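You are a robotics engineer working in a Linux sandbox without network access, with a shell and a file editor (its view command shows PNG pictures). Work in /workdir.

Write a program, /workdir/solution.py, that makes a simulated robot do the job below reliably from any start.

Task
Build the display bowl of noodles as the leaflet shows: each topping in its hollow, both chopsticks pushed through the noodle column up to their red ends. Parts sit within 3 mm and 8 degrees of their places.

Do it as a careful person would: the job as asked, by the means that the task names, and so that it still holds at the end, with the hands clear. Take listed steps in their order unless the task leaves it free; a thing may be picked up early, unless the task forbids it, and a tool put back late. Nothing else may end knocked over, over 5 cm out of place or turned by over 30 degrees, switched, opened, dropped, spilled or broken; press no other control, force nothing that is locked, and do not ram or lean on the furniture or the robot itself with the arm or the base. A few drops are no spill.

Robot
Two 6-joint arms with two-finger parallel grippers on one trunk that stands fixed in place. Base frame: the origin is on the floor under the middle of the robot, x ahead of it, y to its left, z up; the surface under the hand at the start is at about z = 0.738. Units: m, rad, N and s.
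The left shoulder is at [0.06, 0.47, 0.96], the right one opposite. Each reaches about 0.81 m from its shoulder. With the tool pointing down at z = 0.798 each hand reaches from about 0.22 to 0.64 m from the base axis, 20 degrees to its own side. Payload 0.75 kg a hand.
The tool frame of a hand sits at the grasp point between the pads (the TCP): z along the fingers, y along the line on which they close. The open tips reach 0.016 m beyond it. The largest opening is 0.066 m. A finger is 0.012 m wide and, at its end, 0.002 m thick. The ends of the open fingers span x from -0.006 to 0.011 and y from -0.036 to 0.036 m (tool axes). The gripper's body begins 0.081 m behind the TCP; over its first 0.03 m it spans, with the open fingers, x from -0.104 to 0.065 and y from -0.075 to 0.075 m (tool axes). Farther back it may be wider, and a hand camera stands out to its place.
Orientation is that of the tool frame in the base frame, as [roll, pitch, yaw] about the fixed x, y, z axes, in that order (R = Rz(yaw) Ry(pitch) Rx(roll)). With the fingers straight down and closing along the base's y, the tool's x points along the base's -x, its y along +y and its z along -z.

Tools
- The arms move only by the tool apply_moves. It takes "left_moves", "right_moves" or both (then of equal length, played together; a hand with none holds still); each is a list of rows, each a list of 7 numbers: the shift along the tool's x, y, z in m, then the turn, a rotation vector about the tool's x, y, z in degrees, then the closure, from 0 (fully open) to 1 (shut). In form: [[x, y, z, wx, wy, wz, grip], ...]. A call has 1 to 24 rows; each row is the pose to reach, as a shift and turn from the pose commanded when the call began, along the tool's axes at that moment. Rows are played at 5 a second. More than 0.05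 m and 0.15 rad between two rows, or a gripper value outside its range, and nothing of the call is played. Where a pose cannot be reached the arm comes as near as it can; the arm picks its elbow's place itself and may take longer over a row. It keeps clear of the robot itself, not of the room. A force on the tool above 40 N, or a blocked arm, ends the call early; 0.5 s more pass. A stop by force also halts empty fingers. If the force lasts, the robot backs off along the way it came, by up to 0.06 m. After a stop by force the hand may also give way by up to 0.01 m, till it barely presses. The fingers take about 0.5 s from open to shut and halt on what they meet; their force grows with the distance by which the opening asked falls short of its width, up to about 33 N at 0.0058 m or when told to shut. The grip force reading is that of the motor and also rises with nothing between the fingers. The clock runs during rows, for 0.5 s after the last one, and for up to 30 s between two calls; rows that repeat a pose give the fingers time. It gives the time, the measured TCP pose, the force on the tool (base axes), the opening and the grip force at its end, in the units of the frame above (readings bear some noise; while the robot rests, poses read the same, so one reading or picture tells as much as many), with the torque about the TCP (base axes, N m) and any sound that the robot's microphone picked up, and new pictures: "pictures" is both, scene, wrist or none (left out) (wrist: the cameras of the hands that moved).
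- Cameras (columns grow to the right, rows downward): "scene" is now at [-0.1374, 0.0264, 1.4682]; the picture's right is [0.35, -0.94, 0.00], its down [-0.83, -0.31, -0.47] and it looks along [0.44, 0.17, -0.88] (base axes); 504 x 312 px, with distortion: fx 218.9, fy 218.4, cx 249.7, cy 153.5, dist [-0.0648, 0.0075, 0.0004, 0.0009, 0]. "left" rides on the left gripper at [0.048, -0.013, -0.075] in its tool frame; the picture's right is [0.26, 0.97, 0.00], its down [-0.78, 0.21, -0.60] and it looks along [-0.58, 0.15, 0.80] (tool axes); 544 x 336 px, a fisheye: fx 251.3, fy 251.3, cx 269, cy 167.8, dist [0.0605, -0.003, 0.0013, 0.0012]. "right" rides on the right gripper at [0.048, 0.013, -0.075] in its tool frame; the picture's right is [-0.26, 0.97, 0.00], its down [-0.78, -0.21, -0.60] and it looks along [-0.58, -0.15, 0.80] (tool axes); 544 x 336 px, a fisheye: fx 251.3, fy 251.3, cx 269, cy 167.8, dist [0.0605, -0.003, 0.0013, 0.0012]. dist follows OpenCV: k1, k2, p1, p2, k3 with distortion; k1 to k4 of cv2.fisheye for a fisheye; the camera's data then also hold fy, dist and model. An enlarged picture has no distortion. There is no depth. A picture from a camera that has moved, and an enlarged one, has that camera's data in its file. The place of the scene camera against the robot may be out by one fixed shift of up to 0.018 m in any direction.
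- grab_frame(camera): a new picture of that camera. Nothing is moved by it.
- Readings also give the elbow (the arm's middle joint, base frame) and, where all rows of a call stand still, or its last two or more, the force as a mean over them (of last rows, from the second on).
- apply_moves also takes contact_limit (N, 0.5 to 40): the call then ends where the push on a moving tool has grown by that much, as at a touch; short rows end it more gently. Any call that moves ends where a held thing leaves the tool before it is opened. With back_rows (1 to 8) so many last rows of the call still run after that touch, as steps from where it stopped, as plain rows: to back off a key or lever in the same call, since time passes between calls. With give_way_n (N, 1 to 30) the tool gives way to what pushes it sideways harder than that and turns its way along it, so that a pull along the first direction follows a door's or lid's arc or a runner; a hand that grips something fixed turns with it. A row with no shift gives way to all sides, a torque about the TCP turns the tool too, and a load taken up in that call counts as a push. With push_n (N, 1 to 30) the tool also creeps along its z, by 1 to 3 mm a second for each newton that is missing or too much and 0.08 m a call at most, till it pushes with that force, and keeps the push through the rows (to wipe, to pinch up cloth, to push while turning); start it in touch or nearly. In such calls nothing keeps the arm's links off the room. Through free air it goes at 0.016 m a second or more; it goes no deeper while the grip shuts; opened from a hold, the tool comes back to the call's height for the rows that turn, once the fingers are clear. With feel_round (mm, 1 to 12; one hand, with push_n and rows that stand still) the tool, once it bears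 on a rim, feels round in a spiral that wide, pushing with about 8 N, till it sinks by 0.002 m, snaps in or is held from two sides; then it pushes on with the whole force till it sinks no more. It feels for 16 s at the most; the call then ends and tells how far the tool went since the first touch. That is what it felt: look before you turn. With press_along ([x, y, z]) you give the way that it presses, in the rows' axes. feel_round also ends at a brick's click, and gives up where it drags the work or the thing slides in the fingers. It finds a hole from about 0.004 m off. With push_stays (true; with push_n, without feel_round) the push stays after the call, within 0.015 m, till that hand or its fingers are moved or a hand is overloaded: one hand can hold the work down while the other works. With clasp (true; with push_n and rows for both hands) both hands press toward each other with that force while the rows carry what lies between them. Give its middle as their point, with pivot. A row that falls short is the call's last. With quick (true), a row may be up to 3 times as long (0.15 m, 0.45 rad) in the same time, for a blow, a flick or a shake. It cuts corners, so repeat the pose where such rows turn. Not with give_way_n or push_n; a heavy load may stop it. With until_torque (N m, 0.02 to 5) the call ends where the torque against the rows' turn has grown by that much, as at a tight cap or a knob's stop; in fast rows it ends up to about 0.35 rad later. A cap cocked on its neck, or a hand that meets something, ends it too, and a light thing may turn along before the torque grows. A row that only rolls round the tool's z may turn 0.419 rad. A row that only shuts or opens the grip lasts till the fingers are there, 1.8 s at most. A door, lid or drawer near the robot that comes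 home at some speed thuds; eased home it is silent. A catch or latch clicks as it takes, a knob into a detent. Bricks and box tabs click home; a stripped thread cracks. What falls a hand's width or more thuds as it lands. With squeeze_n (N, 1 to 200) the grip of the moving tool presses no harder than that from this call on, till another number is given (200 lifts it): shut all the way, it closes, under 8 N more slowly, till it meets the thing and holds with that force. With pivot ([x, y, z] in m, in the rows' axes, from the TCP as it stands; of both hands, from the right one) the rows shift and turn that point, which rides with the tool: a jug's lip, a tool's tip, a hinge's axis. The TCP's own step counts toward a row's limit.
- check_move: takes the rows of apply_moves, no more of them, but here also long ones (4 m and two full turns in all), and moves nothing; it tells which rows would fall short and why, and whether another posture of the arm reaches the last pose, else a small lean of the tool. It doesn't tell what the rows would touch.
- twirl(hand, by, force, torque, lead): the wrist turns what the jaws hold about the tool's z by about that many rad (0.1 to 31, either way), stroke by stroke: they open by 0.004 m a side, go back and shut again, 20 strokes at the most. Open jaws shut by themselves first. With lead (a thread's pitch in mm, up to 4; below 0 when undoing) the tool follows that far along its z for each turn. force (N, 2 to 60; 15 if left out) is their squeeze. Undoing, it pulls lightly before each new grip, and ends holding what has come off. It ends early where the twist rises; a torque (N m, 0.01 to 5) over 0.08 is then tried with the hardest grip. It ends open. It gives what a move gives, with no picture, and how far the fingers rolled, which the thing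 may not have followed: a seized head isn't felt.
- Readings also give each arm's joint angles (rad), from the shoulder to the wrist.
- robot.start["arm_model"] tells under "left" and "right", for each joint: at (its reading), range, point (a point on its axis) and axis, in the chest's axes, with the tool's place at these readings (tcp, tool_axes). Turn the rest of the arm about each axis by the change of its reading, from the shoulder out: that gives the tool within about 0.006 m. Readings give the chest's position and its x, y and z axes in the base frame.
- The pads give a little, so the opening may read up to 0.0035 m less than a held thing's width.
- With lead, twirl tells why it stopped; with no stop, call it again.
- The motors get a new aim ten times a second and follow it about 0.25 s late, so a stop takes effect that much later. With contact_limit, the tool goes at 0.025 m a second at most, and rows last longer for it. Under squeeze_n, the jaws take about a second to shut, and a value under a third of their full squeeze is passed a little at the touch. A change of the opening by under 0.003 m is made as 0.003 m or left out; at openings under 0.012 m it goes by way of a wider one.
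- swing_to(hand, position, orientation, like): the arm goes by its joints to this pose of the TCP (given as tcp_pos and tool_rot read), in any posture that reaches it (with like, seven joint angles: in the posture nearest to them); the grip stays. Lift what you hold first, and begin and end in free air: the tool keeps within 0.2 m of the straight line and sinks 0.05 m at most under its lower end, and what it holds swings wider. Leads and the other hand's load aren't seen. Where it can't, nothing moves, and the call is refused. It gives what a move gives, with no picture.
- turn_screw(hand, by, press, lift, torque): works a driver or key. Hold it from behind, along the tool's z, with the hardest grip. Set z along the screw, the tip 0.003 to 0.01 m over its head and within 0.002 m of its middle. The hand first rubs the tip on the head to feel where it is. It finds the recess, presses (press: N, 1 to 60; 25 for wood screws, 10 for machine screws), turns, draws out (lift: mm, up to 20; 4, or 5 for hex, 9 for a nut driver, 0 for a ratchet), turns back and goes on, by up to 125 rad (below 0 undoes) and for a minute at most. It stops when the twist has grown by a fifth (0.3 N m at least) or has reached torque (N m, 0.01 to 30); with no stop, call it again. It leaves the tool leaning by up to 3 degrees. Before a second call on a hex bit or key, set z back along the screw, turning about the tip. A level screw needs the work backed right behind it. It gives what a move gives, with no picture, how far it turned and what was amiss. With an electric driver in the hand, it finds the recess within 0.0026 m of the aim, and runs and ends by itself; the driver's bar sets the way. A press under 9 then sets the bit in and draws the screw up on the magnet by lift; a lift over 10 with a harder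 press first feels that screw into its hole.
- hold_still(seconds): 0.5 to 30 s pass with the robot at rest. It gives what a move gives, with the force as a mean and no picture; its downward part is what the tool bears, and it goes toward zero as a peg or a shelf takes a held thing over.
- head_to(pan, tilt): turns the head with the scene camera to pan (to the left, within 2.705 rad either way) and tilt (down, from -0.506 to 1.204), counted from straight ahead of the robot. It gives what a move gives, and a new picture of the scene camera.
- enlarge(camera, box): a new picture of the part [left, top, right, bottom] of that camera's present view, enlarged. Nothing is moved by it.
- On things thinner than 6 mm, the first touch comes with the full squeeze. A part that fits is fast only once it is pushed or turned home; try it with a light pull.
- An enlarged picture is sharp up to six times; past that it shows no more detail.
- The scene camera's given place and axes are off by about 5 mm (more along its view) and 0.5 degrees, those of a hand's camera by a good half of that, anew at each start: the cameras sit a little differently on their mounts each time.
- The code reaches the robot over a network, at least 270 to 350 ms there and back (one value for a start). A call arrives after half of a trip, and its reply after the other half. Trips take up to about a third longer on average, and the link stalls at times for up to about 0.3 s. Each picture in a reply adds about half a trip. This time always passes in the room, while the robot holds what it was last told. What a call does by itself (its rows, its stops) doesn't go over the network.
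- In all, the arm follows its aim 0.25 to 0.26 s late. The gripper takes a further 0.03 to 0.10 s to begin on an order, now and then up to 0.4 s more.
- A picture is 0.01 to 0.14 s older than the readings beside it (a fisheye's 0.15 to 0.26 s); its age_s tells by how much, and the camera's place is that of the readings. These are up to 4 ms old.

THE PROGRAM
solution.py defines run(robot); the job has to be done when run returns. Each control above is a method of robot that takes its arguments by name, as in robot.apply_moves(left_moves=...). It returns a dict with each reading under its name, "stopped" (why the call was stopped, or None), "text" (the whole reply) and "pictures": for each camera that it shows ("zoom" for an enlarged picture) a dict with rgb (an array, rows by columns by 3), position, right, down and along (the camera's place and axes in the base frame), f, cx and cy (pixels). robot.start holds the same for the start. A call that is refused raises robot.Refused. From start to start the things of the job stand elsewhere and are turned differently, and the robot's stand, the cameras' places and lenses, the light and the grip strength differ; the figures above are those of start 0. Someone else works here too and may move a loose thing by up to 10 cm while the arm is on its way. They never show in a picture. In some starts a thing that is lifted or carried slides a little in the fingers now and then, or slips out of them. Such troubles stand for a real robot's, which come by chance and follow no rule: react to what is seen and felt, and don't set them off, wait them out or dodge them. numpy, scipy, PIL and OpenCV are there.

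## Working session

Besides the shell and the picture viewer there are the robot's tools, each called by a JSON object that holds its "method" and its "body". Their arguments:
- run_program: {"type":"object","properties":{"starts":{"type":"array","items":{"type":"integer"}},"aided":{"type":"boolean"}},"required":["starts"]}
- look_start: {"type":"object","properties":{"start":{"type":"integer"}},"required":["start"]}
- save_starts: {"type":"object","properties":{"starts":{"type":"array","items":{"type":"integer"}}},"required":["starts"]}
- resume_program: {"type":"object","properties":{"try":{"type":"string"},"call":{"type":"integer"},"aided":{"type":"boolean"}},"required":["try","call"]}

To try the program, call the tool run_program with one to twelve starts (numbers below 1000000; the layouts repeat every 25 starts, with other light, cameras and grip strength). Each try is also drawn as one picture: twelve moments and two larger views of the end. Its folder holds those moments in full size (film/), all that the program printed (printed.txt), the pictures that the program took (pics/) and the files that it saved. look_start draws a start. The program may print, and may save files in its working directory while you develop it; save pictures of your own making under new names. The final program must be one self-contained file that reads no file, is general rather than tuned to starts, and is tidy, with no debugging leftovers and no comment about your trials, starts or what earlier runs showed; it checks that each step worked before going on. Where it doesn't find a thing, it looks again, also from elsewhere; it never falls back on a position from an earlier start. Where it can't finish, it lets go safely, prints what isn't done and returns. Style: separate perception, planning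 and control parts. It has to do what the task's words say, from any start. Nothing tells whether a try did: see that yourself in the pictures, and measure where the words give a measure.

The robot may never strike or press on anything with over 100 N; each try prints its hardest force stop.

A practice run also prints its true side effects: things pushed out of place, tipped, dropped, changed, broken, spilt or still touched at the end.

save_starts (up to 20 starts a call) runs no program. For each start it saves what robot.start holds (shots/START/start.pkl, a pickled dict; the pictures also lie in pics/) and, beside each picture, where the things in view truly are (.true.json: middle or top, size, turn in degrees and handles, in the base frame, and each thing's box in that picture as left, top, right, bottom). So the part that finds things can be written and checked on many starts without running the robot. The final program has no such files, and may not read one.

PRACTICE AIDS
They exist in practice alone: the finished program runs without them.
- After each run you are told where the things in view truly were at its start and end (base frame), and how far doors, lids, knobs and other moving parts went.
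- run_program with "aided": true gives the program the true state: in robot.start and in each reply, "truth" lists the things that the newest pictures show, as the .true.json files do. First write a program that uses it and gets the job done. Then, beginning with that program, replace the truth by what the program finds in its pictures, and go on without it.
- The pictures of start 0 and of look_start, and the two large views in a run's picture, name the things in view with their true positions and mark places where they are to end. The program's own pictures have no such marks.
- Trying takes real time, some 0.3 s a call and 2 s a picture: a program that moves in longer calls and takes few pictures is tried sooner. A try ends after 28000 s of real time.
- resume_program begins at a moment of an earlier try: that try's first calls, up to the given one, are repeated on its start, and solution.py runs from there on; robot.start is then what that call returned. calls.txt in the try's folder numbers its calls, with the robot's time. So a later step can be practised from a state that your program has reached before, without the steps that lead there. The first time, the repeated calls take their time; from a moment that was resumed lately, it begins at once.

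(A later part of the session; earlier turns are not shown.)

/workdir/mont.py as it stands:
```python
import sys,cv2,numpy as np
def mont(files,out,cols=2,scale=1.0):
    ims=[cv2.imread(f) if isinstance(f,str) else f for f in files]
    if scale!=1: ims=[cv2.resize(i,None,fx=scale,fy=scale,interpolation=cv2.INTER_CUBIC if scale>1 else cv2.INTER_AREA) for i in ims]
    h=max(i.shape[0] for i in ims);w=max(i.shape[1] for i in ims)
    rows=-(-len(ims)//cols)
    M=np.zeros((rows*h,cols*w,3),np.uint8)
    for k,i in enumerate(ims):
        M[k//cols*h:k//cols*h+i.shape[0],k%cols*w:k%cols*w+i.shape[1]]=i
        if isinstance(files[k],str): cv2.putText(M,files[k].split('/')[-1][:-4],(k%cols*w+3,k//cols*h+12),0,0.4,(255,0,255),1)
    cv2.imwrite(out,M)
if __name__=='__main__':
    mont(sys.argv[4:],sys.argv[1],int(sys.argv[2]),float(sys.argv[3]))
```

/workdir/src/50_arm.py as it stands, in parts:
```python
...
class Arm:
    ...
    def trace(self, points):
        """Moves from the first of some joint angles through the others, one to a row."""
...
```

{"method": "run_program", "body": {"starts": [25,26,27,28,29,30,31,32,33,34,35,36]}}

```text
start 25: the program did not end by itself; ended at 693 s after 149 calls; force stops 0; side effects: none; picture: runs/029_start25/film.png
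truly, at the start (base frame, m): red display bowl middle [0.474, 0.082, 0.78], turned 80.0 degrees; plastic pork slice middle [0.301, 0.304, 0.746], turned -176.0 degrees; plastic pork slice middle [0.43, 0.374, 0.746], turned -58.0 degrees; plastic pork slice middle [0.286, 0.459, 0.746], turned -4.0 degrees; plastic egg half middle [0.451, 0.288, 0.747], turned 123.0 degrees; plastic egg half middle [0.454, 0.547, 0.747], turned 28.0 degrees; plastic fish cake middle [0.351, 0.423, 0.746], turned -89.0 degrees; plastic fish cake middle [0.386, 0.586, 0.746], turned -51.0 degrees; plastic mushroom middle [0.619, 0.395, 0.748], turned 133.0 degrees; plastic sweetcorn heap middle [0.241, -0.058, 0.746], turned 156.0 degrees; plastic butter cube middle [0.213, -0.284, 0.746], turned 86.0 degrees; plastic spring onion heap middle [0.303, -0.173, 0.746], turned 148.0 degrees; plastic bamboo shoot middle [0.252, 0.111, 0.746], turned -42.0 degrees; plastic bamboo shoot middle [0.388, -0.167, 0.746], turned -106.0 degrees; plastic seaweed sheet middle [0.525, 0.312, 0.776], turned -90.0 degrees; plastic seaweed sheet middle [0.524, 0.392, 0.776], turned -90.0 degrees
truly, at the end (base frame, m): red display bowl middle [0.474, 0.082, 0.78], turned 80.0 degrees; plastic pork slice middle [0.301, 0.304, 0.746], turned -176.0 degrees; plastic pork slice middle [0.43, 0.374, 0.746], turned -58.0 degrees; plastic pork slice middle [0.286, 0.459, 0.746], turned -4.0 degrees; plastic egg half middle [0.451, 0.288, 0.747], turned 123.0 degrees; plastic egg half middle [0.454, 0.547, 0.747], turned 28.0 degrees; plastic fish cake middle [0.351, 0.423, 0.746], turned -89.0 degrees; plastic fish cake middle [0.386, 0.586, 0.746], turned -51.0 degrees; plastic mushroom middle [0.619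, 0.395, 0.748], turned 133.0 degrees; plastic sweetcorn heap middle [0.241, -0.058, 0.746], turned 156.0 degrees; plastic butter cube middle [0.213, -0.284, 0.746], turned 86.0 degrees; plastic spring onion heap middle [0.303, -0.173, 0.746], turned 148.0 degrees; plastic bamboo shoot middle [0.252, 0.111, 0.746], turned -42.0 degrees; plastic bamboo shoot middle [0.388, -0.167, 0.746], turned -106.0 degrees; plastic seaweed sheet middle [0.525, 0.312, 0.776], turned -90.0 degrees; plastic seaweed sheet middle [0.524, 0.392, 0.776], turned -90.0 degrees

start 26: the program ran to its end; ended at 1043 s after 452 calls; force stops 0; side effects: none; picture: runs/029_start26/film.png
truly, at the start (base frame, m): red display bowl middle [0.474, 0.094, 0.782], turned -179.0 degrees; plastic pork slice middle [0.268, 0.077, 0.748], turned 160.0 degrees; plastic pork slice middle [0.27, 0.56, 0.748], turned 20.0 degrees; plastic pork slice middle [0.271, 0.412, 0.748], turned -145.0 degrees; plastic egg half middle [0.36, 0.441, 0.749], turned 75.0 degrees; plastic egg half middle [0.455, 0.489, 0.749], turned -137.0 degrees; plastic fish cake middle [0.335, 0.564, 0.748], turned 8.0 degrees; plastic fish cake middle [0.421, 0.387, 0.748], turned 103.0 degrees; plastic mushroom middle [0.736, 0.345, 0.75], turned -138.0 degrees; plastic sweetcorn heap middle [0.619, -0.171, 0.748], turned 50.0 degrees; plastic butter cube middle [0.374, -0.089, 0.748], turned 133.0 degrees; plastic spring onion heap middle [0.535, -0.311, 0.748], turned 73.0 degrees; plastic bamboo shoot middle [0.434, -0.424, 0.748], turned -158.0 degrees; plastic bamboo shoot middle [0.34, -0.391, 0.748], turned -53.0 degrees; plastic seaweed sheet middle [0.532, 0.296, 0.778], turned -101.0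 degrees; plastic seaweed sheet middle [0.547, 0.375, 0.778], turned -101.0 degrees
truly, at the end (base frame, m): red display bowl middle [0.346, 0.027, 0.782], turned -80.0 degrees; plastic pork slice middle [0.435, 0.593, 0.748], turned -116.0 degrees; plastic pork slice middle [0.27, 0.56, 0.748], turned 20.0 degrees; plastic pork slice middle [0.271, 0.412, 0.748], turned -145.0 degrees; plastic egg half middle [0.36, 0.441, 0.749], turned 75.0 degrees; plastic egg half middle [0.455, 0.489, 0.749], turned -137.0 degrees; plastic fish cake middle [0.335, 0.564, 0.748], turned 8.0 degrees; plastic fish cake middle [0.421, 0.387, 0.748], turned 103.0 degrees; plastic mushroom middle [0.736, 0.345, 0.75], turned -138.0 degrees; plastic sweetcorn heap middle [0.619, -0.171, 0.748], turned 50.0 degrees; plastic butter cube middle [0.455, -0.503, 0.748], turned -67.0 degrees; plastic spring onion heap middle [0.535, -0.311, 0.748], turned 73.0 degrees; plastic bamboo shoot middle [0.434, -0.424, 0.748], turned -158.0 degrees; plastic bamboo shoot middle [0.34, -0.391, 0.748], turned -53.0 degrees; plastic seaweed sheet middle [0.446, 0.017, 0.826], turned -96.0 degrees; plastic seaweed sheet middle [0.437, 0.071, 0.826], turned 116.0 degrees
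Looking again: injected: the held thing left the tool.; Looking again: injected: the held thing left the tool.; Looking again: injected: the held thing left the tool.; Looking again: injected: the held thing left the tool.; Done: all parts sit in their places.;  calls 452 t 1042.6 real 2523

start 27: the program ran to its end; ended at 1755 s after 971 calls; force stops 0; side effects: none; picture: runs/029_start27/film.png
truly, at the start (base frame, m): red display bowl middle [0.44, 0.017, 0.786], turned 176.0 degrees; plastic pork slice middle [0.548, 0.536, 0.752], turned -106.0 degrees; plastic pork slice middle [0.393, 0.274, 0.752], turned -89.0 degrees; plastic pork slice middle [0.397, 0.48, 0.752], turned 17.0 degrees; plastic egg half middle [0.635, 0.473, 0.753], turned -55.0 degrees; plastic egg half middle [0.497, 0.374, 0.753], turned 81.0 degrees; plastic fish cake middle [0.383, 0.38, 0.752], turned 108.0 degrees; plastic fish cake middle [0.552, 0.261, 0.752], turned -36.0 degrees; plastic mushroom middle [0.286, 0.242, 0.754], turned -52.0 degrees; plastic sweetcorn heap middle [0.351, -0.429, 0.752], turned 103.0 degrees; plastic butter cube middle [0.671, -0.135, 0.752], turned 18.0 degrees; plastic spring onion heap middle [0.398, -0.278, 0.752], turned 12.0 degrees; plastic bamboo shoot middle [0.344, -0.201, 0.752], turned 171.0 degrees; plastic bamboo shoot middle [0.357, -0.347, 0.752], turned -16.0 degrees; plastic seaweed sheet middle [0.642, 0.283, 0.782], turned -83.0 degrees; plastic seaweed sheet middle [0.633, 0.363, 0.782], turned -83.0 degrees
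truly, at the end (base frame, m): red display bowl middle [0.336, 0.2, 0.786], turned -71.0 degrees; plastic pork slice middle [0.261, 0.245, 0.818], turned -148.0 degrees; plastic pork slice middle [0.313, 0.284, 0.818], turned -100.0 degrees; plastic pork slice middle [0.251, 0.181, 0.818], turned -146.0 degrees; plastic egg half middle [0.334, 0.114, 0.819], turned 88.0 degrees; plastic egg half middle [0.286, 0.13, 0.819], turned 54.0 degrees; plastic fish cake middle [0.314, 0.171, 0.818], turned 93.0 degrees; plastic fish cake middle [0.301, 0.216, 0.818], turned -65.0 degrees; plastic mushroom middle [0.371, 0.282, 0.82], turned 115.0 degrees; plastic sweetcorn heap middle [0.389, 0.129, 0.818], turned 126.0 degrees; plastic butter cube middle [0.568, -0.183, 0.752], turned -179.0 degrees; plastic spring onion heap middle [0.412, 0.172, 0.818], turned 70.0 degrees; plastic bamboo shoot middle [0.384, 0.241, 0.818], turned 19.0 degrees; plastic bamboo shoot middle [0.394, 0.212, 0.818], turned -161.0 degrees; plastic seaweed sheet middle [0.642, 0.283, 0.782], turned -83.0 degrees; plastic seaweed sheet middle [0.633, 0.363, 0.782], turned -83.0 degrees
Looking again: the butter cube cannot be taken as it lies.; Looking again: the butter cube cannot be taken as it lies.; Looking again: the butter cube cannot be taken as it lies.; Looking again: the butter cube cannot be taken as it lies.; Stopped: the parts do not stay in their places.; Not done: butter cube.;  calls 971 t 1754.6 real 3198

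start 28: the program ran to its end; ended at 1423 s after 664 calls; force stops 0; side effects: none; picture: runs/029_start28/film.png
truly, at the start (base frame, m): red display bowl middle [0.566, -0.005, 0.775], turned -168.0 degrees; plastic pork slice middle [0.357, 0.07, 0.741], turned 109.0 degrees; plastic pork slice middle [0.739, 0.376, 0.741], turned 155.0 degrees; plastic pork slice middle [0.403, 0.542, 0.741], turned 111.0 degrees; plastic egg half middle [0.419, 0.209, 0.742], turned -96.0 degrees; plastic egg half middle [0.507, 0.403, 0.742], turned -96.0 degrees; plastic fish cake middle [0.328, 0.422, 0.741], turned 75.0 degrees; plastic fish cake middle [0.552, 0.211, 0.741], turned 40.0 degrees; plastic mushroom middle [0.387, 0.314, 0.743], turned -52.0 degrees; plastic sweetcorn heap middle [0.749, -0.336, 0.741], turned -10.0 degrees; plastic butter cube middle [0.377, -0.256, 0.741], turned -105.0 degrees; plastic spring onion heap middle [0.45, -0.484, 0.741], turned 177.0 degrees; plastic bamboo shoot middle [0.675, -0.257, 0.741], turned 140.0 degrees; plastic bamboo shoot middle [0.35, -0.163, 0.741], turned 131.0 degrees; plastic seaweed sheet middle [0.621, 0.249, 0.771], turned -100.0 degrees; plastic seaweed sheet middle [0.635, 0.328, 0.771], turned -100.0 degrees
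truly, at the end (base frame, m): red display bowl middle [0.357, 0.032, 0.775], turned -87.0 degrees; plastic pork slice middle [0.298, 0.096, 0.807], turned 102.0 degrees; plastic pork slice middle [0.359, 0.119, 0.807], turned -69.0 degrees; plastic pork slice middle [0.27, 0.037, 0.807], turned 36.0 degrees; plastic egg half middle [0.289, -0.02, 0.808], turned 37.0 degrees; plastic egg half middle [0.33, -0.049, 0.808], turned 72.0 degrees; plastic fish cake middle [0.328, 0.011, 0.807], turned 33.0 degrees; plastic fish cake middle [0.328, 0.057, 0.807], turned 3.0 degrees; plastic mushroom middle [0.415, 0.099, 0.809], turned -59.0 degrees; plastic sweetcorn heap middle [0.387, -0.051, 0.807], turned -70.0 degrees; plastic butter cube middle [0.387, -0.051, 0.818], turned -160.0 degrees; plastic spring onion heap middle [0.421, -0.018, 0.807], turned -37.0 degrees; plastic bamboo shoot middle [0.413, 0.057, 0.807], turned -177.0 degrees; plastic bamboo shoot middle [0.414, 0.027, 0.807], turned 3.0 degrees; plastic seaweed sheet middle [0.621, 0.249, 0.771], turned -100.0 degrees; plastic seaweed sheet middle [0.635, 0.328, 0.771], turned -100.0 degrees
Looking again: injected: the held thing left the tool.; Looking again: injected: the held thing left the tool.; Looking again: the spring onion cannot be taken as it lies.; Looking again: the spring onion is not where it was.; Looking again: injected: the held thing left the tool.; Done: all parts sit in their places.;  calls 664 t 1422.9 real 2472

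start 29: the program ran to its end; ended at 1771 s after 774 calls; force stops 0; side effects: none; picture: runs/029_start29/film.png
truly, at the start (base frame, m): red display bowl middle [0.487, 0.049, 0.788], turned -87.0 degrees; plastic pork slice middle [0.355, 0.487, 0.754], turned 11.0 degrees; plastic pork slice middle [0.688, 0.378, 0.754], turned -116.0 degrees; plastic pork slice middle [0.35, 0.393, 0.754], turned 15.0 degrees; plastic egg half middle [0.635, 0.297, 0.755], turned -11.0 degrees; plastic egg half middle [0.288, 0.184, 0.755], turned 159.0 degrees; plastic fish cake middle [0.669, -0.116, 0.754], turned 42.0 degrees; plastic fish cake middle [0.432, 0.349, 0.754], turned -87.0 degrees; plastic mushroom middle [0.372, 0.225, 0.756], turned 136.0 degrees; plastic sweetcorn heap middle [0.605, -0.187, 0.754], turned 29.0 degrees; plastic butter cube middle [0.416, -0.444, 0.754], turned -114.0 degrees; plastic spring onion heap middle [0.341, -0.272, 0.754], turned 118.0 degrees; plastic bamboo shoot middle [0.284, -0.263, 0.754], turned 84.0 degrees; plastic bamboo shoot middle [0.341, -0.355, 0.754], turned 113.0 degrees; plastic seaweed sheet middle [0.547, 0.324, 0.784], turned -85.0 degrees; plastic seaweed sheet middle [0.541, 0.404, 0.784], turned -85.0 degrees
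truly, at the end (base frame, m): red display bowl middle [0.324, 0.025, 0.788], turned -87.0 degrees; plastic pork slice middle [0.325, 0.111, 0.82], turned -161.0 degrees; plastic pork slice middle [0.237, 0.029, 0.82], turned 61.0 degrees; plastic pork slice middle [0.265, 0.088, 0.82], turned -93.0 degrees; plastic egg half middle [0.256, -0.028, 0.821], turned 38.0 degrees; plastic egg half middle [0.297, -0.057, 0.821], turned 71.0 degrees; plastic fish cake middle [0.295, 0.049, 0.82], turned -20.0 degrees; plastic fish cake middle [0.295, 0.003, 0.82], turned -132.0 degrees; plastic mushroom middle [0.381, 0.093, 0.822], turned -59.0 degrees; plastic sweetcorn heap middle [0.355, -0.058, 0.82], turned -70.0 degrees; plastic butter cube middle [0.355, -0.058, 0.831], turned -70.0 degrees; plastic spring onion heap middle [0.388, -0.024, 0.82], turned -37.0 degrees; plastic bamboo shoot middle [0.381, 0.019, 0.82], turned -177.0 degrees; plastic bamboo shoot middle [0.38, 0.049, 0.82], turned -177.0 degrees; plastic seaweed sheet middle [0.547, 0.324, 0.784], turned -85.0 degrees; plastic seaweed sheet middle [0.541, 0.404, 0.784], turned -85.0 degrees
Looking again: injected: the held thing left the tool.; Looking again: injected: the held thing left the tool.; Looking again: injected: the held thing left the tool.; Looking again: the mushroom cannot be taken as it lies.; Looking again: the mushroom is not where it was.; Done: all parts sit in their places.;  calls 774 t 1771.2 real 3137

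start 30: the program ran to its end; ended at 1033 s after 470 calls; force stops 0; side effects: none; picture: runs/029_start30/film.png
truly, at the start (base frame, m): red display bowl middle [0.469, -0.035, 0.778], turned -98.0 degrees; plastic pork slice middle [0.27, 0.151, 0.744], turned 79.0 degrees; plastic pork slice middle [0.414, 0.45, 0.744], turned 25.0 degrees; plastic pork slice middle [0.368, 0.259, 0.744], turned 129.0 degrees; plastic egg half middle [0.257, 0.084, 0.745], turned -171.0 degrees; plastic egg half middle [0.578, 0.338, 0.745], turned -80.0 degrees; plastic fish cake middle [0.621, 0.133, 0.744], turned -101.0 degrees; plastic fish cake middle [0.639, 0.257, 0.744], turned -87.0 degrees; plastic mushroom middle [0.374, 0.178, 0.746], turned 162.0 degrees; plastic sweetcorn heap middle [0.364, -0.374, 0.744], turned -163.0 degrees; plastic butter cube middle [0.281, -0.401, 0.744], turned 58.0 degrees; plastic spring onion heap middle [0.29, -0.215, 0.744], turned -110.0 degrees; plastic bamboo shoot middle [0.223, -0.214, 0.744], turned 135.0 degrees; plastic bamboo shoot middle [0.235, -0.327, 0.744], turned -43.0 degrees; plastic seaweed sheet middle [0.464, 0.191, 0.774], turned -110.0 degrees; plastic seaweed sheet middle [0.492, 0.266, 0.774], turned -110.0 degrees
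truly, at the end (base frame, m): red display bowl middle [0.365, 0.036, 0.778], turned -87.0 degrees; plastic pork slice middle [0.306, 0.1, 0.81], turned 129.0 degrees; plastic pork slice middle [0.278, 0.041, 0.81], turned -51.0 degrees; plastic pork slice middle [0.367, 0.123, 0.81], turned 131.0 degrees; plastic egg half middle [0.297, -0.017, 0.811], turned 37.0 degrees; plastic egg half middle [0.338, -0.046, 0.811], turned 72.0 degrees; plastic fish cake middle [0.336, 0.062, 0.81], turned 141.0 degrees; plastic fish cake middle [0.336, 0.014, 0.81], turned -126.0 degrees; plastic mushroom middle [0.422, 0.104, 0.812], turned 150.0 degrees; plastic sweetcorn heap middle [0.395, -0.047, 0.81], turned -70.0 degrees; plastic butter cube middle [0.395, -0.047, 0.821], turned -70.0 degrees; plastic spring onion heap middle [0.43, -0.012, 0.81], turned 143.0 degrees; plastic bamboo shoot middle [0.424, 0.031, 0.81], turned 3.0 degrees; plastic bamboo shoot middle [0.422, 0.061, 0.81], turned -178.0 degrees; plastic seaweed sheet middle [0.464, 0.191, 0.774], turned -110.0 degrees; plastic seaweed sheet middle [0.492, 0.266, 0.774], turned -110.0 degrees
Looking again: injected: the held thing left the tool.; Looking again: injected: the held thing left the tool.; Done: all parts sit in their places.;  calls 470 t 1032.5 real 1864

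start 31: the program ran to its end; ended at 2279 s after 1118 calls; force stops 0; side effects: none; picture: runs/029_start31/film.png
truly, at the start (base frame, m): red display bowl middle [0.49, -0.018, 0.775], turned 1.0 degrees; plastic pork slice middle [0.414, 0.193, 0.741], turned 19.0 degrees; plastic pork slice middle [0.524, 0.405, 0.741], turned -78.0 degrees; plastic pork slice middle [0.399, 0.413, 0.741], turned 132.0 degrees; plastic egg half middle [0.603, 0.172, 0.742], turned -68.0 degrees; plastic egg half middle [0.383, 0.297, 0.742], turned -63.0 degrees; plastic fish cake middle [0.681, 0.201, 0.741], turned -145.0 degrees; plastic fish cake middle [0.452, 0.316, 0.741], turned 78.0 degrees; plastic mushroom middle [0.47, 0.517, 0.743], turned 45.0 degrees; plastic sweetcorn heap middle [0.304, -0.368, 0.741], turned 92.0 degrees; plastic butter cube middle [0.32, -0.224, 0.741], turned -88.0 degrees; plastic spring onion heap middle [0.439, -0.196, 0.741], turned -23.0 degrees; plastic bamboo shoot middle [0.31, 0.071, 0.741], turned -92.0 degrees; plastic bamboo shoot middle [0.389, -0.257, 0.741], turned 86.0 degrees; plastic seaweed sheet middle [0.641, 0.291, 0.771], turned -71.0 degrees; plastic seaweed sheet middle [0.615, 0.367, 0.771], turned -71.0 degrees
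truly, at the end (base frame, m): red display bowl middle [0.353, -0.169, 0.775], turned -82.0 degrees; plastic pork slice middle [0.266, -0.173, 0.807], turned -25.0 degrees; plastic pork slice middle [0.288, -0.111, 0.807], turned -91.0 degrees; plastic pork slice middle [0.346, -0.082, 0.807], turned 45.0 degrees; plastic egg half middle [0.29, -0.228, 0.808], turned 44.0 degrees; plastic egg half middle [0.334, -0.253, 0.808], turned 77.0 degrees; plastic fish cake middle [0.321, -0.147, 0.807], turned -116.0 degrees; plastic fish cake middle [0.326, -0.193, 0.807], turned -160.0 degrees; plastic mushroom middle [0.403, -0.096, 0.809], turned -8.0 degrees; plastic sweetcorn heap middle [0.391, -0.249, 0.807], turned 115.0 degrees; plastic butter cube middle [0.428, -0.189, 0.741], turned -32.0 degrees; plastic spring onion heap middle [0.422, -0.211, 0.807], turned -31.0 degrees; plastic bamboo shoot middle [0.407, -0.14, 0.809], turned -172.0 degrees; plastic bamboo shoot middle [0.411, -0.168, 0.807], turned 9.0 degrees; plastic seaweed sheet middle [0.641, 0.291, 0.771], turned -71.0 degrees; plastic seaweed sheet middle [0.615, 0.367, 0.771], turned -71.0 degrees
Looking again: the butter cube cannot be taken as it lies.; Looking again: the butter cube cannot be taken as it lies.; Looking again: the butter cube cannot be taken as it lies.; Looking again: the butter cube cannot be taken as it lies.; Stopped: the parts do not stay in their places.; Not done: butter cube.;  calls 1118 t 2278.5 real 3802

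start 32: the program ran to its end; ended at 947 s after 791 calls; force stops 0; side effects: none; picture: runs/029_start32/film.png
truly, at the start (base frame, m): red display bowl middle [0.395, 0.059, 0.78], turned 90.0 degrees; plastic pork slice middle [0.287, 0.254, 0.746], turned -43.0 degrees; plastic pork slice middle [0.59, 0.414, 0.746], turned -152.0 degrees; plastic pork slice middle [0.282, 0.416, 0.746], turned -69.0 degrees; plastic egg half middle [0.69, 0.262, 0.747], turned 67.0 degrees; plastic egg half middle [0.372, 0.48, 0.747], turned 49.0 degrees; plastic fish cake middle [0.239, 0.332, 0.746], turned 5.0 degrees; plastic fish cake middle [0.422, 0.249, 0.746], turned 141.0 degrees; plastic mushroom middle [0.575, 0.29, 0.748], turned 6.0 degrees; plastic sweetcorn heap middle [0.651, -0.321, 0.745], turned -126.0 degrees; plastic butter cube middle [0.33, -0.237, 0.745], turned 171.0 degrees; plastic spring onion heap middle [0.248, -0.24, 0.745], turned 32.0 degrees; plastic bamboo shoot middle [0.584, -0.03, 0.746], turned 73.0 degrees; plastic bamboo shoot middle [0.371, -0.39, 0.746], turned 26.0 degrees; plastic seaweed sheet middle [0.485, 0.296, 0.775], turned -87.0 degrees; plastic seaweed sheet middle [0.481, 0.376, 0.775], turned -87.0 degrees
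truly, at the end (base frame, m): red display bowl middle [0.324, 0.035, 0.78], turned -77.0 degrees; plastic pork slice middle [0.287, 0.254, 0.746], turned -43.0 degrees; plastic pork slice middle [0.59, 0.414, 0.746], turned -152.0 degrees; plastic pork slice middle [0.282, 0.416, 0.746], turned -69.0 degrees; plastic egg half middle [0.69, 0.262, 0.747], turned 67.0 degrees; plastic egg half middle [0.372, 0.48, 0.747], turned 49.0 degrees; plastic fish cake middle [0.239, 0.332, 0.746], turned 5.0 degrees; plastic fish cake middle [0.422, 0.249, 0.746], turned 141.0 degrees; plastic mushroom middle [0.575, 0.29, 0.748], turned 6.0 degrees; plastic sweetcorn heap middle [0.651, -0.321, 0.745], turned -126.0 degrees; plastic butter cube middle [0.33, -0.237, 0.745], turned 171.0 degrees; plastic spring onion heap middle [0.248, -0.24, 0.745], turned 32.0 degrees; plastic bamboo shoot middle [0.376, 0.069, 0.812], turned 13.0 degrees; plastic bamboo shoot middle [0.383, 0.039, 0.812], turned -168.0 degrees; plastic seaweed sheet middle [0.485, 0.296, 0.775], turned -87.0 degrees; plastic seaweed sheet middle [0.481, 0.376, 0.775], turned -87.0 degrees
Looking again: the bamboo shoot cannot be taken as it lies.; Looking again: the bamboo shoot cannot be taken as it lies.; Looking again: the bamboo shoot cannot be taken as it lies.; Looking again: the bamboo shoot cannot be taken as it lies.; Stopped: the parts do not stay in their places.; Not done: fish cake, fish cake, bamboo shoot, egg half, egg half, pork slice, pork slice, pork slice, sweetcor;  calls 791 t 946.9 real 2061

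start 33: the program ran to its end; ended at 1303 s after 573 calls; force stops 0; side effects: none; picture: runs/029_start33/film.png
truly, at the start (base frame, m): red display bowl middle [0.428, 0.11, 0.773], turned -93.0 degrees; plastic pork slice middle [0.442, 0.532, 0.738], turned -65.0 degrees; plastic pork slice middle [0.308, 0.62, 0.738], turned -71.0 degrees; plastic pork slice middle [0.395, 0.442, 0.738], turned 78.0 degrees; plastic egg half middle [0.278, 0.325, 0.739], turned 81.0 degrees; plastic egg half middle [0.295, 0.514, 0.739], turned 68.0 degrees; plastic fish cake middle [0.42, 0.367, 0.738], turned 68.0 degrees; plastic fish cake middle [0.348, 0.303, 0.738], turned -129.0 degrees; plastic mushroom middle [0.618, 0.438, 0.741], turned 74.0 degrees; plastic sweetcorn heap middle [0.263, -0.151, 0.738], turned 129.0 degrees; plastic butter cube middle [0.296, -0.222, 0.738], turned -165.0 degrees; plastic spring onion heap middle [0.55, -0.29, 0.738], turned 60.0 degrees; plastic bamboo shoot middle [0.554, -0.087, 0.739], turned 26.0 degrees; plastic bamboo shoot middle [0.313, -0.336, 0.739], turned -80.0 degrees; plastic seaweed sheet middle [0.51, 0.312, 0.768], turned -84.0 degrees; plastic seaweed sheet middle [0.502, 0.392, 0.768], turned -84.0 degrees
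truly, at the end (base frame, m): red display bowl middle [0.352, 0.051, 0.773], turned -82.0 degrees; plastic pork slice middle [0.346, 0.138, 0.804], turned -114.0 degrees; plastic pork slice middle [0.287, 0.109, 0.804], turned -137.0 degrees; plastic pork slice middle [0.265, 0.049, 0.804], turned 42.0 degrees; plastic egg half middle [0.289, -0.007, 0.805], turned 43.0 degrees; plastic egg half middle [0.333, -0.033, 0.805], turned 78.0 degrees; plastic fish cake middle [0.325, 0.027, 0.804], turned 15.0 degrees; plastic fish cake middle [0.321, 0.073, 0.804], turned -165.0 degrees; plastic mushroom middle [0.403, 0.124, 0.807], turned 36.0 degrees; plastic sweetcorn heap middle [0.391, -0.029, 0.804], turned -65.0 degrees; plastic butter cube middle [0.391, -0.029, 0.815], turned -155.0 degrees; plastic spring onion heap middle [0.421, 0.008, 0.804], turned 59.0 degrees; plastic bamboo shoot middle [0.411, 0.052, 0.805], turned 8.0 degrees; plastic bamboo shoot middle [0.407, 0.082, 0.805], turned -172.0 degrees; plastic seaweed sheet middle [0.51, 0.312, 0.768], turned -84.0 degrees; plastic seaweed sheet middle [0.502, 0.392, 0.768], turned -84.0 degrees
Looking again: injected: the held thing left the tool.; Looking again: injected: the held thing left the tool.; Looking again: injected: the held thing left the tool.; Looking again: injected: the held thing left the tool.; Looking again: injected: the held thing left the tool.; Done: all parts sit in their places.;  calls 573 t 1302.4 real 2540

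start 34: the program ran to its end; ended at 857 s after 736 calls; force stops 0; side effects: none; picture: runs/029_start34/film.png
truly, at the start (base frame, m): red display bowl middle [0.505, -0.008, 0.79], turned 174.0 degrees; plastic pork slice middle [0.334, 0.259, 0.755], turned 77.0 degrees; plastic pork slice middle [0.368, 0.182, 0.755], turned 85.0 degrees; plastic pork slice middle [0.468, 0.418, 0.755], turned 87.0 degrees; plastic egg half middle [0.716, 0.305, 0.756], turned -24.0 degrees; plastic egg half middle [0.357, 0.425, 0.756], turned -135.0 degrees; plastic fish cake middle [0.629, 0.332, 0.755], turned -177.0 degrees; plastic fish cake middle [0.38, 0.34, 0.755], turned 141.0 degrees; plastic mushroom middle [0.277, 0.335, 0.758], turned -126.0 degrees; plastic sweetcorn heap middle [0.509, -0.486, 0.755], turned -59.0 degrees; plastic butter cube middle [0.278, 0.028, 0.755], turned 22.0 degrees; plastic spring onion heap middle [0.295, -0.204, 0.755], turned -67.0 degrees; plastic bamboo shoot middle [0.405, -0.338, 0.756], turned 56.0 degrees; plastic bamboo shoot middle [0.698, -0.211, 0.756], turned -38.0 degrees; plastic seaweed sheet middle [0.494, 0.204, 0.785], turned -78.0 degrees; plastic seaweed sheet middle [0.478, 0.282, 0.785], turned -78.0 degrees
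truly, at the end (base frame, m): red display bowl middle [0.374, 0.013, 0.79], turned -85.0 degrees; plastic pork slice middle [0.334, 0.259, 0.755], turned 77.0 degrees; plastic pork slice middle [0.554, 0.488, 0.755], turned 129.0 degrees; plastic pork slice middle [0.468, 0.418, 0.755], turned 87.0 degrees; plastic egg half middle [0.716, 0.305, 0.756], turned -24.0 degrees; plastic egg half middle [0.357, 0.425, 0.756], turned -135.0 degrees; plastic fish cake middle [0.629, 0.332, 0.755], turned -177.0 degrees; plastic fish cake middle [0.38, 0.34, 0.755], turned 141.0 degrees; plastic mushroom middle [0.277, 0.335, 0.758], turned -126.0 degrees; plastic sweetcorn heap middle [0.509, -0.486, 0.755], turned -59.0 degrees; plastic butter cube middle [0.384, -0.243, 0.755], turned -1.0 degrees; plastic spring onion heap middle [0.295, -0.204, 0.755], turned -67.0 degrees; plastic bamboo shoot middle [0.43, 0.041, 0.822], turned -175.0 degrees; plastic bamboo shoot middle [0.433, 0.011, 0.822], turned 5.0 degrees; plastic seaweed sheet middle [0.494, 0.204, 0.785], turned -78.0 degrees; plastic seaweed sheet middle [0.478, 0.282, 0.785], turned -78.0 degrees
Looking again: the bamboo shoot cannot be taken as it lies.; Looking again: the bamboo shoot cannot be taken as it lies.; Looking again: the bamboo shoot cannot be taken as it lies.; Looking again: the bamboo shoot cannot be taken as it lies.; Stopped: the parts do not stay in their places.; Not done: fish cake, fish cake, bamboo shoot, egg half, egg half, pork slice, pork slice, pork slice, sweetcor;  calls 736 t 857.0 real 1881

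start 35: the program ran to its end; ended at 1683 s after 748 calls; force stops 0; side effects: none; picture: runs/029_start35/film.png
truly, at the start (base frame, m): red display bowl middle [0.506, 0.027, 0.774], turned -3.0 degrees; plastic pork slice middle [0.478, 0.409, 0.739], turned -113.0 degrees; plastic pork slice middle [0.318, 0.076, 0.739], turned -163.0 degrees; plastic pork slice middle [0.47, 0.526, 0.739], turned 42.0 degrees; plastic egg half middle [0.458, 0.233, 0.74], turned 96.0 degrees; plastic egg half middle [0.559, 0.407, 0.74], turned -137.0 degrees; plastic fish cake middle [0.684, 0.208, 0.739], turned 50.0 degrees; plastic fish cake middle [0.399, 0.349, 0.739], turned -90.0 degrees; plastic mushroom middle [0.541, 0.293, 0.742], turned -66.0 degrees; plastic sweetcorn heap middle [0.352, -0.151, 0.739], turned -37.0 degrees; plastic butter cube middle [0.303, 0.006, 0.739], turned -147.0 degrees; plastic spring onion heap middle [0.403, -0.398, 0.739], turned 44.0 degrees; plastic bamboo shoot middle [0.357, -0.268, 0.74], turned -57.0 degrees; plastic bamboo shoot middle [0.653, -0.334, 0.74], turned -127.0 degrees; plastic seaweed sheet middle [0.628, 0.308, 0.769], turned -103.0 degrees; plastic seaweed sheet middle [0.645, 0.386, 0.769], turned -103.0 degrees
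truly, at the end (base frame, m): red display bowl middle [0.374, 0.041, 0.774], turned -79.0 degrees; plastic pork slice middle [0.287, 0.033, 0.805], turned -159.0 degrees; plastic pork slice middle [0.363, 0.127, 0.805], turned 24.0 degrees; plastic pork slice middle [0.306, 0.095, 0.805], turned -45.0 degrees; plastic egg half middle [0.314, -0.021, 0.806], turned 46.0 degrees; plastic egg half middle [0.358, -0.045, 0.806], turned 80.0 degrees; plastic fish cake middle [0.341, 0.06, 0.805], turned -28.0 degrees; plastic fish cake middle [0.348, 0.015, 0.805], turned -118.0 degrees; plastic mushroom middle [0.421, 0.115, 0.808], turned -74.0 degrees; plastic sweetcorn heap middle [0.416, -0.038, 0.805], turned -62.0 degrees; plastic butter cube middle [0.416, -0.037, 0.816], turned 118.0 degrees; plastic spring onion heap middle [0.444, 0.001, 0.805], turned -118.0 degrees; plastic bamboo shoot middle [0.432, 0.044, 0.806], turned -169.0 degrees; plastic bamboo shoot middle [0.426, 0.073, 0.806], turned -168.0 degrees; plastic seaweed sheet middle [0.628, 0.308, 0.769], turned -103.0 degrees; plastic seaweed sheet middle [0.645, 0.386, 0.769], turned -103.0 degrees
Looking again: injected: the held thing left the tool.; Looking again: injected: the held thing left the tool.; Looking again: injected: the held thing left the tool.; Looking again: injected: the held thing left the tool.; Looking again: the butter cube does not sit in its hollow.; Done: all parts sit in their places.;  calls 748 t 1682.8 real 2966

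start 36: the program ran to its end; ended at 3201 s after 1050 calls; force stops 0; side effects: none; picture: runs/029_start36/film.png
truly, at the start (base frame, m): red display bowl middle [0.398, 0.034, 0.781], turned 91.0 degrees; plastic pork slice middle [0.625, 0.403, 0.747], turned -12.0 degrees; plastic pork slice middle [0.281, 0.359, 0.747], turned -18.0 degrees; plastic pork slice middle [0.537, 0.408, 0.747], turned -119.0 degrees; plastic egg half middle [0.331, 0.57, 0.748], turned 173.0 degrees; plastic egg half middle [0.591, 0.073, 0.748], turned 115.0 degrees; plastic fish cake middle [0.452, 0.355, 0.747], turned -81.0 degrees; plastic fish cake middle [0.251, 0.429, 0.747], turned -52.0 degrees; plastic mushroom middle [0.644, 0.272, 0.749], turned 87.0 degrees; plastic sweetcorn heap middle [0.352, -0.406, 0.746], turned -168.0 degrees; plastic butter cube middle [0.495, -0.411, 0.746], turned 23.0 degrees; plastic spring onion heap middle [0.294, -0.418, 0.746], turned 9.0 degrees; plastic bamboo shoot middle [0.327, -0.289, 0.747], turned -76.0 degrees; plastic bamboo shoot middle [0.461, -0.367, 0.747], turned 96.0 degrees; plastic seaweed sheet middle [0.521, 0.238, 0.776], turned -88.0 degrees; plastic seaweed sheet middle [0.519, 0.318, 0.776], turned -88.0 degrees
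truly, at the end (base frame, m): red display bowl middle [0.331, 0.014, 0.781], turned -77.0 degrees; plastic pork slice middle [0.625, 0.403, 0.747], turned -12.0 degrees; plastic pork slice middle [0.281, 0.359, 0.747], turned -18.0 degrees; plastic pork slice middle [0.537, 0.408, 0.747], turned -119.0 degrees; plastic egg half middle [0.331, 0.57, 0.748], turned 173.0 degrees; plastic egg half middle [0.591, 0.073, 0.748], turned 115.0 degrees; plastic fish cake middle [0.452, 0.355, 0.747], turned -81.0 degrees; plastic fish cake middle [0.251, 0.429, 0.747], turned -52.0 degrees; plastic mushroom middle [0.644, 0.272, 0.749], turned 87.0 degrees; plastic sweetcorn heap middle [0.352, -0.406, 0.746], turned -168.0 degrees; plastic butter cube middle [0.495, -0.411, 0.746], turned 23.0 degrees; plastic spring onion heap middle [0.294, -0.418, 0.746], turned 9.0 degrees; plastic bamboo shoot middle [0.327, -0.289, 0.747], turned -76.0 degrees; plastic bamboo shoot middle [0.461, -0.367, 0.747], turned 96.0 degrees; plastic seaweed sheet middle [0.419, 0.062, 0.824], turned -61.0 degrees; plastic seaweed sheet middle [0.432, 0.009, 0.824], turned -93.0 degrees
Looking again: the noodle column does not stand in its socket.; Looking again: the noodle column does not stand in its socket.; Looking again: the noodle column does not stand in its socket.; Looking again: the noodle column does not stand in its socket.; Stopped: the noodle column does not stand in its socket.; Not done: chopstick, chopstick.;  calls 1050 t 3200.9 real 6078
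```

```bash
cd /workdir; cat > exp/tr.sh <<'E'
#!/bin/sh
# tr.sh run from to [pattern to drop]
awk -v a=$2 -v b=$3 '{ if (match($0,/^\[[0-9]+\]/)) n=substr($0,2,RLENGTH-2)+0; if (n>=a && n<=b) print }' /workdir/runs/$1/trace.txt | grep -v "${4:-ZZZ}" | sed 's/   */ /g' | cut -c1-${5:-125}
E
chmod +x exp/tr.sh; cat runs/029_start25/printed.txt | tail -5; exp/tr.sh 029_start25 0 999 "bowl\|fingers" | head -50; tail -3 runs/029_start25/calls.txt | cut -c1-150; exp/tr.sh 029_start32 0 140 "bowl\|fingers\|held\|enter" | head -20
```

```text
LATE
[17] missing ['butter cube'] 834
[48] suspect butter cube 0.48 (551.2 379.2 755.5)
[48] INSPECT [0.62 0.18 0.75]
[51] missing ['butter cube'] 709
[51] suspect butter cube 0.48 (551.2 379.2 755.5)
[51] suspect butter cube 0.54 (680.4 164.4 755.5)
[51] EXAMINE butter cube (680.4 164.4 755.5)
[59] fallen 0.47 tilt 50 lean 50 (702.7 171.2 769.5) low 9.3 views 3 cpu 33
[59] suspect butter cube 0.48 (551.2 379.2 755.5)
[59] suspect butter cube 0.56 (680.4 195.7 755.5)
[59] EXAMINE butter cube (680.4 195.7 755.5)
[69] fallen 0.50 tilt 90 lean 1 (700.6 193.7 762.6) low 7.0 views 3 cpu 30
[69] suspect butter cube 0.48 (551.2 379.2 755.5)
[69] suspect butter cube 0.52 (680.6 252.2 755.5)
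[69] EXAMINE butter cube (680.6 252.2 755.5)
[76] fallen 0.54 tilt 103 lean 32 (704.1 232.6 776.9) low 17.4 views 3 cpu 25
[76] suspect butter cube 0.48 (551.2 379.2 755.5)
[76] suspect butter cube 0.50 (680.6 221.0 755.5)
[76] EXAMINE butter cube (680.6 221.0 755.5)
[84] fallen 0.49 tilt 140 lean 40 (705.0 233.2 784.6) low 26.0 views 3 cpu 27
[84] suspect butter cube 0.48 (551.2 379.2 755.5)
[84] suspect butter cube 0.19 (683.2 273.1 755.5)
[84] INSPECT [0.62 0.04 0.75]
[87] missing ['butter cube'] 614
[87] suspect butter cube 0.48 (551.2 379.2 755.5)
[87] suspect butter cube 0.56 (681.1 116.4 755.5)
[87] EXAMINE butter cube (681.1 116.4 755.5)
[94] fallen 0.45 tilt 178 lean 2 (694.0 109.0 761.6) low 5.9 views 3 cpu 28
[94] suspect butter cube 0.48 (551.2 379.2 755.5)
[94] suspect butter cube 0.36 (530.0 -155.8 755.5)
[94] INSPECT [0.53 0.24 0.75]
[97] missing ['butter cube'] 573
[97] suspect butter cube 0.48 (551.2 379.2 755.5)
[97] suspect butter cube 0.49 (545.8 302.9 755.5)
[97] INSPECT [0.59 0.44 0.75]
[99] missing ['butter cube'] 547
[99] suspect butter cube 0.48 (551.2 379.2 755.5)
[99] suspect butter cube 0.54 (458.5 183.2 755.5)
[99] EXAMINE butter cube (458.5 183.2 755.5)
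[105] fallen 0.00 tilt 0 lean 0 (482.5 168.9 772.7) low 17.2 views 3 cpu 27
[105] suspect butter cube 0.48 (551.2 379.2 755.5)
[105] suspect butter cube 0.48 (544.1 293.2 755.5)
[105] INSPECT [ 0.54 -0.02 0.75]
[109] missing ['butter cube'] 530
[109] suspect butter cube 0.48 (551.2 379.2 755.5)
[109] suspect butter cube 0.70 (538.6 13.2 755.5)
[109] EXAMINE butter cube (538.6 13.2 755.5)
[115] fallen 0.00 tilt 90 lean 0 (516.8 26.3 763.1) low 7.7 views 3 cpu 32
[115] suspect butter cube 0.48 (551.2 379.2 755.5)
147 689.1 s enlarge
148 692.2 s apply_moves
149 692.5 s enlarge
EARLY
[18] missing [] 1161
[50] DRAG right [367.05 29.34] -10.1
[68] DRAG right [335.39 32.49] -76.4
[82] MOVE bamboo shoot right (384.2 -397.0) [3] t=196.2
[85] standing bamboo shoot 0.82 (-0.7 3.0 -1.0 -0.0 0.0 0.3)
[89] picked bamboo shoot w 13.9 cost 0.6 pitch 10 bank 0 3
[102] edge (0.4 -0.1 1.2)
[106] let go (8.1 59.2 -4.8) [-11.6, -21.5, 0.3]
[112] seated bamboo shoot 0.71 (-0.4 0.1 -0.2 0.1 0.0 -0.3)
[112] askew 0.74 (-0.5 0.7 -0.5 2.4 0.5 -0.5)
[112] MOVE bamboo shoot right (598.4 -36.2) [2] t=250.1
[115] standing bamboo shoot 0.84 (-0.0 0.4 -0.1 -0.1 -0.4 1.4)
[121] picked bamboo shoot w 13.9 cost 11.1 pitch 40 bank 0 None
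[121] put down (435.0 -435.0 742.5) tilt 0
[125] let go (474.2 -4.8 -70.3) [-10.5, -1.4, 9.5]
[128] MOVE bamboo shoot right (436.2 -434.6) [2] t=287.6
[131] standing bamboo shoot 0.86 (-0.4 -0.6 1.1 0.4 -0.0 -0.3)
[134] picked bamboo shoot w 13.9 cost 1.3 pitch 20 bank 0 2
[135] DROPPED row 2 (463.4 -402.7 814.0)
```

```bash
cd /workdir && exp/tr.sh 029_start25 135 999 ; ls runs/029_start25 | tail -8; cat runs/029_start25/printed.txt; exp/tr.sh 029_start32 136 215 "bowl\|fingers\|held\|enter" | head -22;  echo; exp/tr.sh 029_start34 100 260 "bowl\|fingers\|held\|enter\|standing\|let go" | head -24; python3 mont.py /tmp/m.png 4 0.6 runs/029_start25/v0051_chart.jpg runs/029_start25/v0059_fallen0.jpg runs/029_start25/v0099_chart.jpg runs/029_start25/v0109_chart.jpg
```

```text
[141] fallen 0.50 tilt 0 lean 0 (531.9 -181.3 767.6) low 12.1 views 3 cpu 38
[141] suspect butter cube 0.48 (551.2 379.2 755.5)
[141] suspect butter cube 0.33 (452.1 -153.4 755.5)
[141] INSPECT [ 0.23 -0.51 0.75]
[143] missing ['butter cube'] 456
[143] suspect butter cube 0.48 (551.2 379.2 755.5)
[143] suspect butter cube 0.82 (214.5 -528.7 755.5)
[143] EXAMINE butter cube (214.5 -528.7 755.5)
v0127_fallen2.jpg
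v0133_fallen0.jpg
v0133_fallen1.jpg
v0133_fallen2.jpg
v0141_fallen0.jpg
v0141_fallen1.jpg
v0141_fallen2.jpg
v0143_chart.jpg
[150] missing [] 1156
[150] EXAMINE bamboo shoot (438.5 -437.5 751.0)
[159] fallen 0.81 tilt 1 lean 1 (438.2 -436.2 751.2) low 0.2 views 3 cpu 27
[159] MOVE bamboo shoot right (438.3 -436.2) [2] t=337.1
[162] standing bamboo shoot 0.88 (-0.1 -0.3 0.1 -0.7 0.0 0.2)
[165] picked bamboo shoot w 13.9 cost 1.3 pitch 20 bank 0 2
[170] let go (-22.7 59.2 -4.7) [8.5, 24.4, -1.3]
[176] seated bamboo shoot 0.70 (-0.4 -0.5 -0.0 0.0 -0.1 -0.0)
[176] askew 0.76 (0.5 0.4 -1.8 -2.7 -3.4 1.0)
Looking again: the bamboo shoot does not sit in its hollow.
[190] missing [] 1152
Looking again: the bamboo shoot cannot be taken as it lies.
[202] missing [] 1150
Looking again: the bamboo shoot cannot be taken as it lies.
[214] missing [] 1153
Looking again: the bamboo shoot cannot be taken as it lies.

[103] DRAG right [357.01 30.73] -86.7
[119] MOVE bamboo shoot right (397.4 -319.8) [2] t=265.2
[127] picked bamboo shoot w 14.1 cost 1.2 pitch 20 bank 0 2
[140] seated bamboo shoot 0.71 (0.6 0.5 -0.0 -0.1 0.0 -0.0)
[140] askew 0.73 (0.5 0.3 -0.1 -0.9 0.1 0.0)
[140] MOVE bamboo shoot right (689.9 -190.2) [3] t=301.5
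[151] picked bamboo shoot w 39.1 cost 4.7 pitch 40 bank 0 3
[152] DROPPED row 4 (600.9 -94.0 813.8)
[167] missing [] 1128
[167] EXAMINE bamboo shoot (650.1 -131.4 752.5)
[176] fallen 0.83 tilt 1 lean 1 (650.6 -132.3 752.7) low -0.1 views 3 cpu 30
[176] MOVE bamboo shoot right (650.6 -132.3) [3] t=369.5
[183] picked bamboo shoot w 38.9 cost 4.5 pitch 40 bank 0 3
[194] seated bamboo shoot 0.62 (-0.4 -0.3 -0.0 0.0 0.1 -0.1)
[194] askew 0.71 (-0.6 1.6 -0.7 7.0 1.0 -0.2)
Looking again: the bamboo shoot does not sit in its hollow.
[207] missing [] 1129
Looking again: the bamboo shoot cannot be taken as it lies.
[218] missing [] 1128
Looking again: the bamboo shoot cannot be taken as it lies.
[229] missing [] 1128
Looking again: the bamboo shoot cannot be taken as it lies.
[240] missing [] 1128
Looking again: the bamboo shoot cannot be taken as it lies.
```

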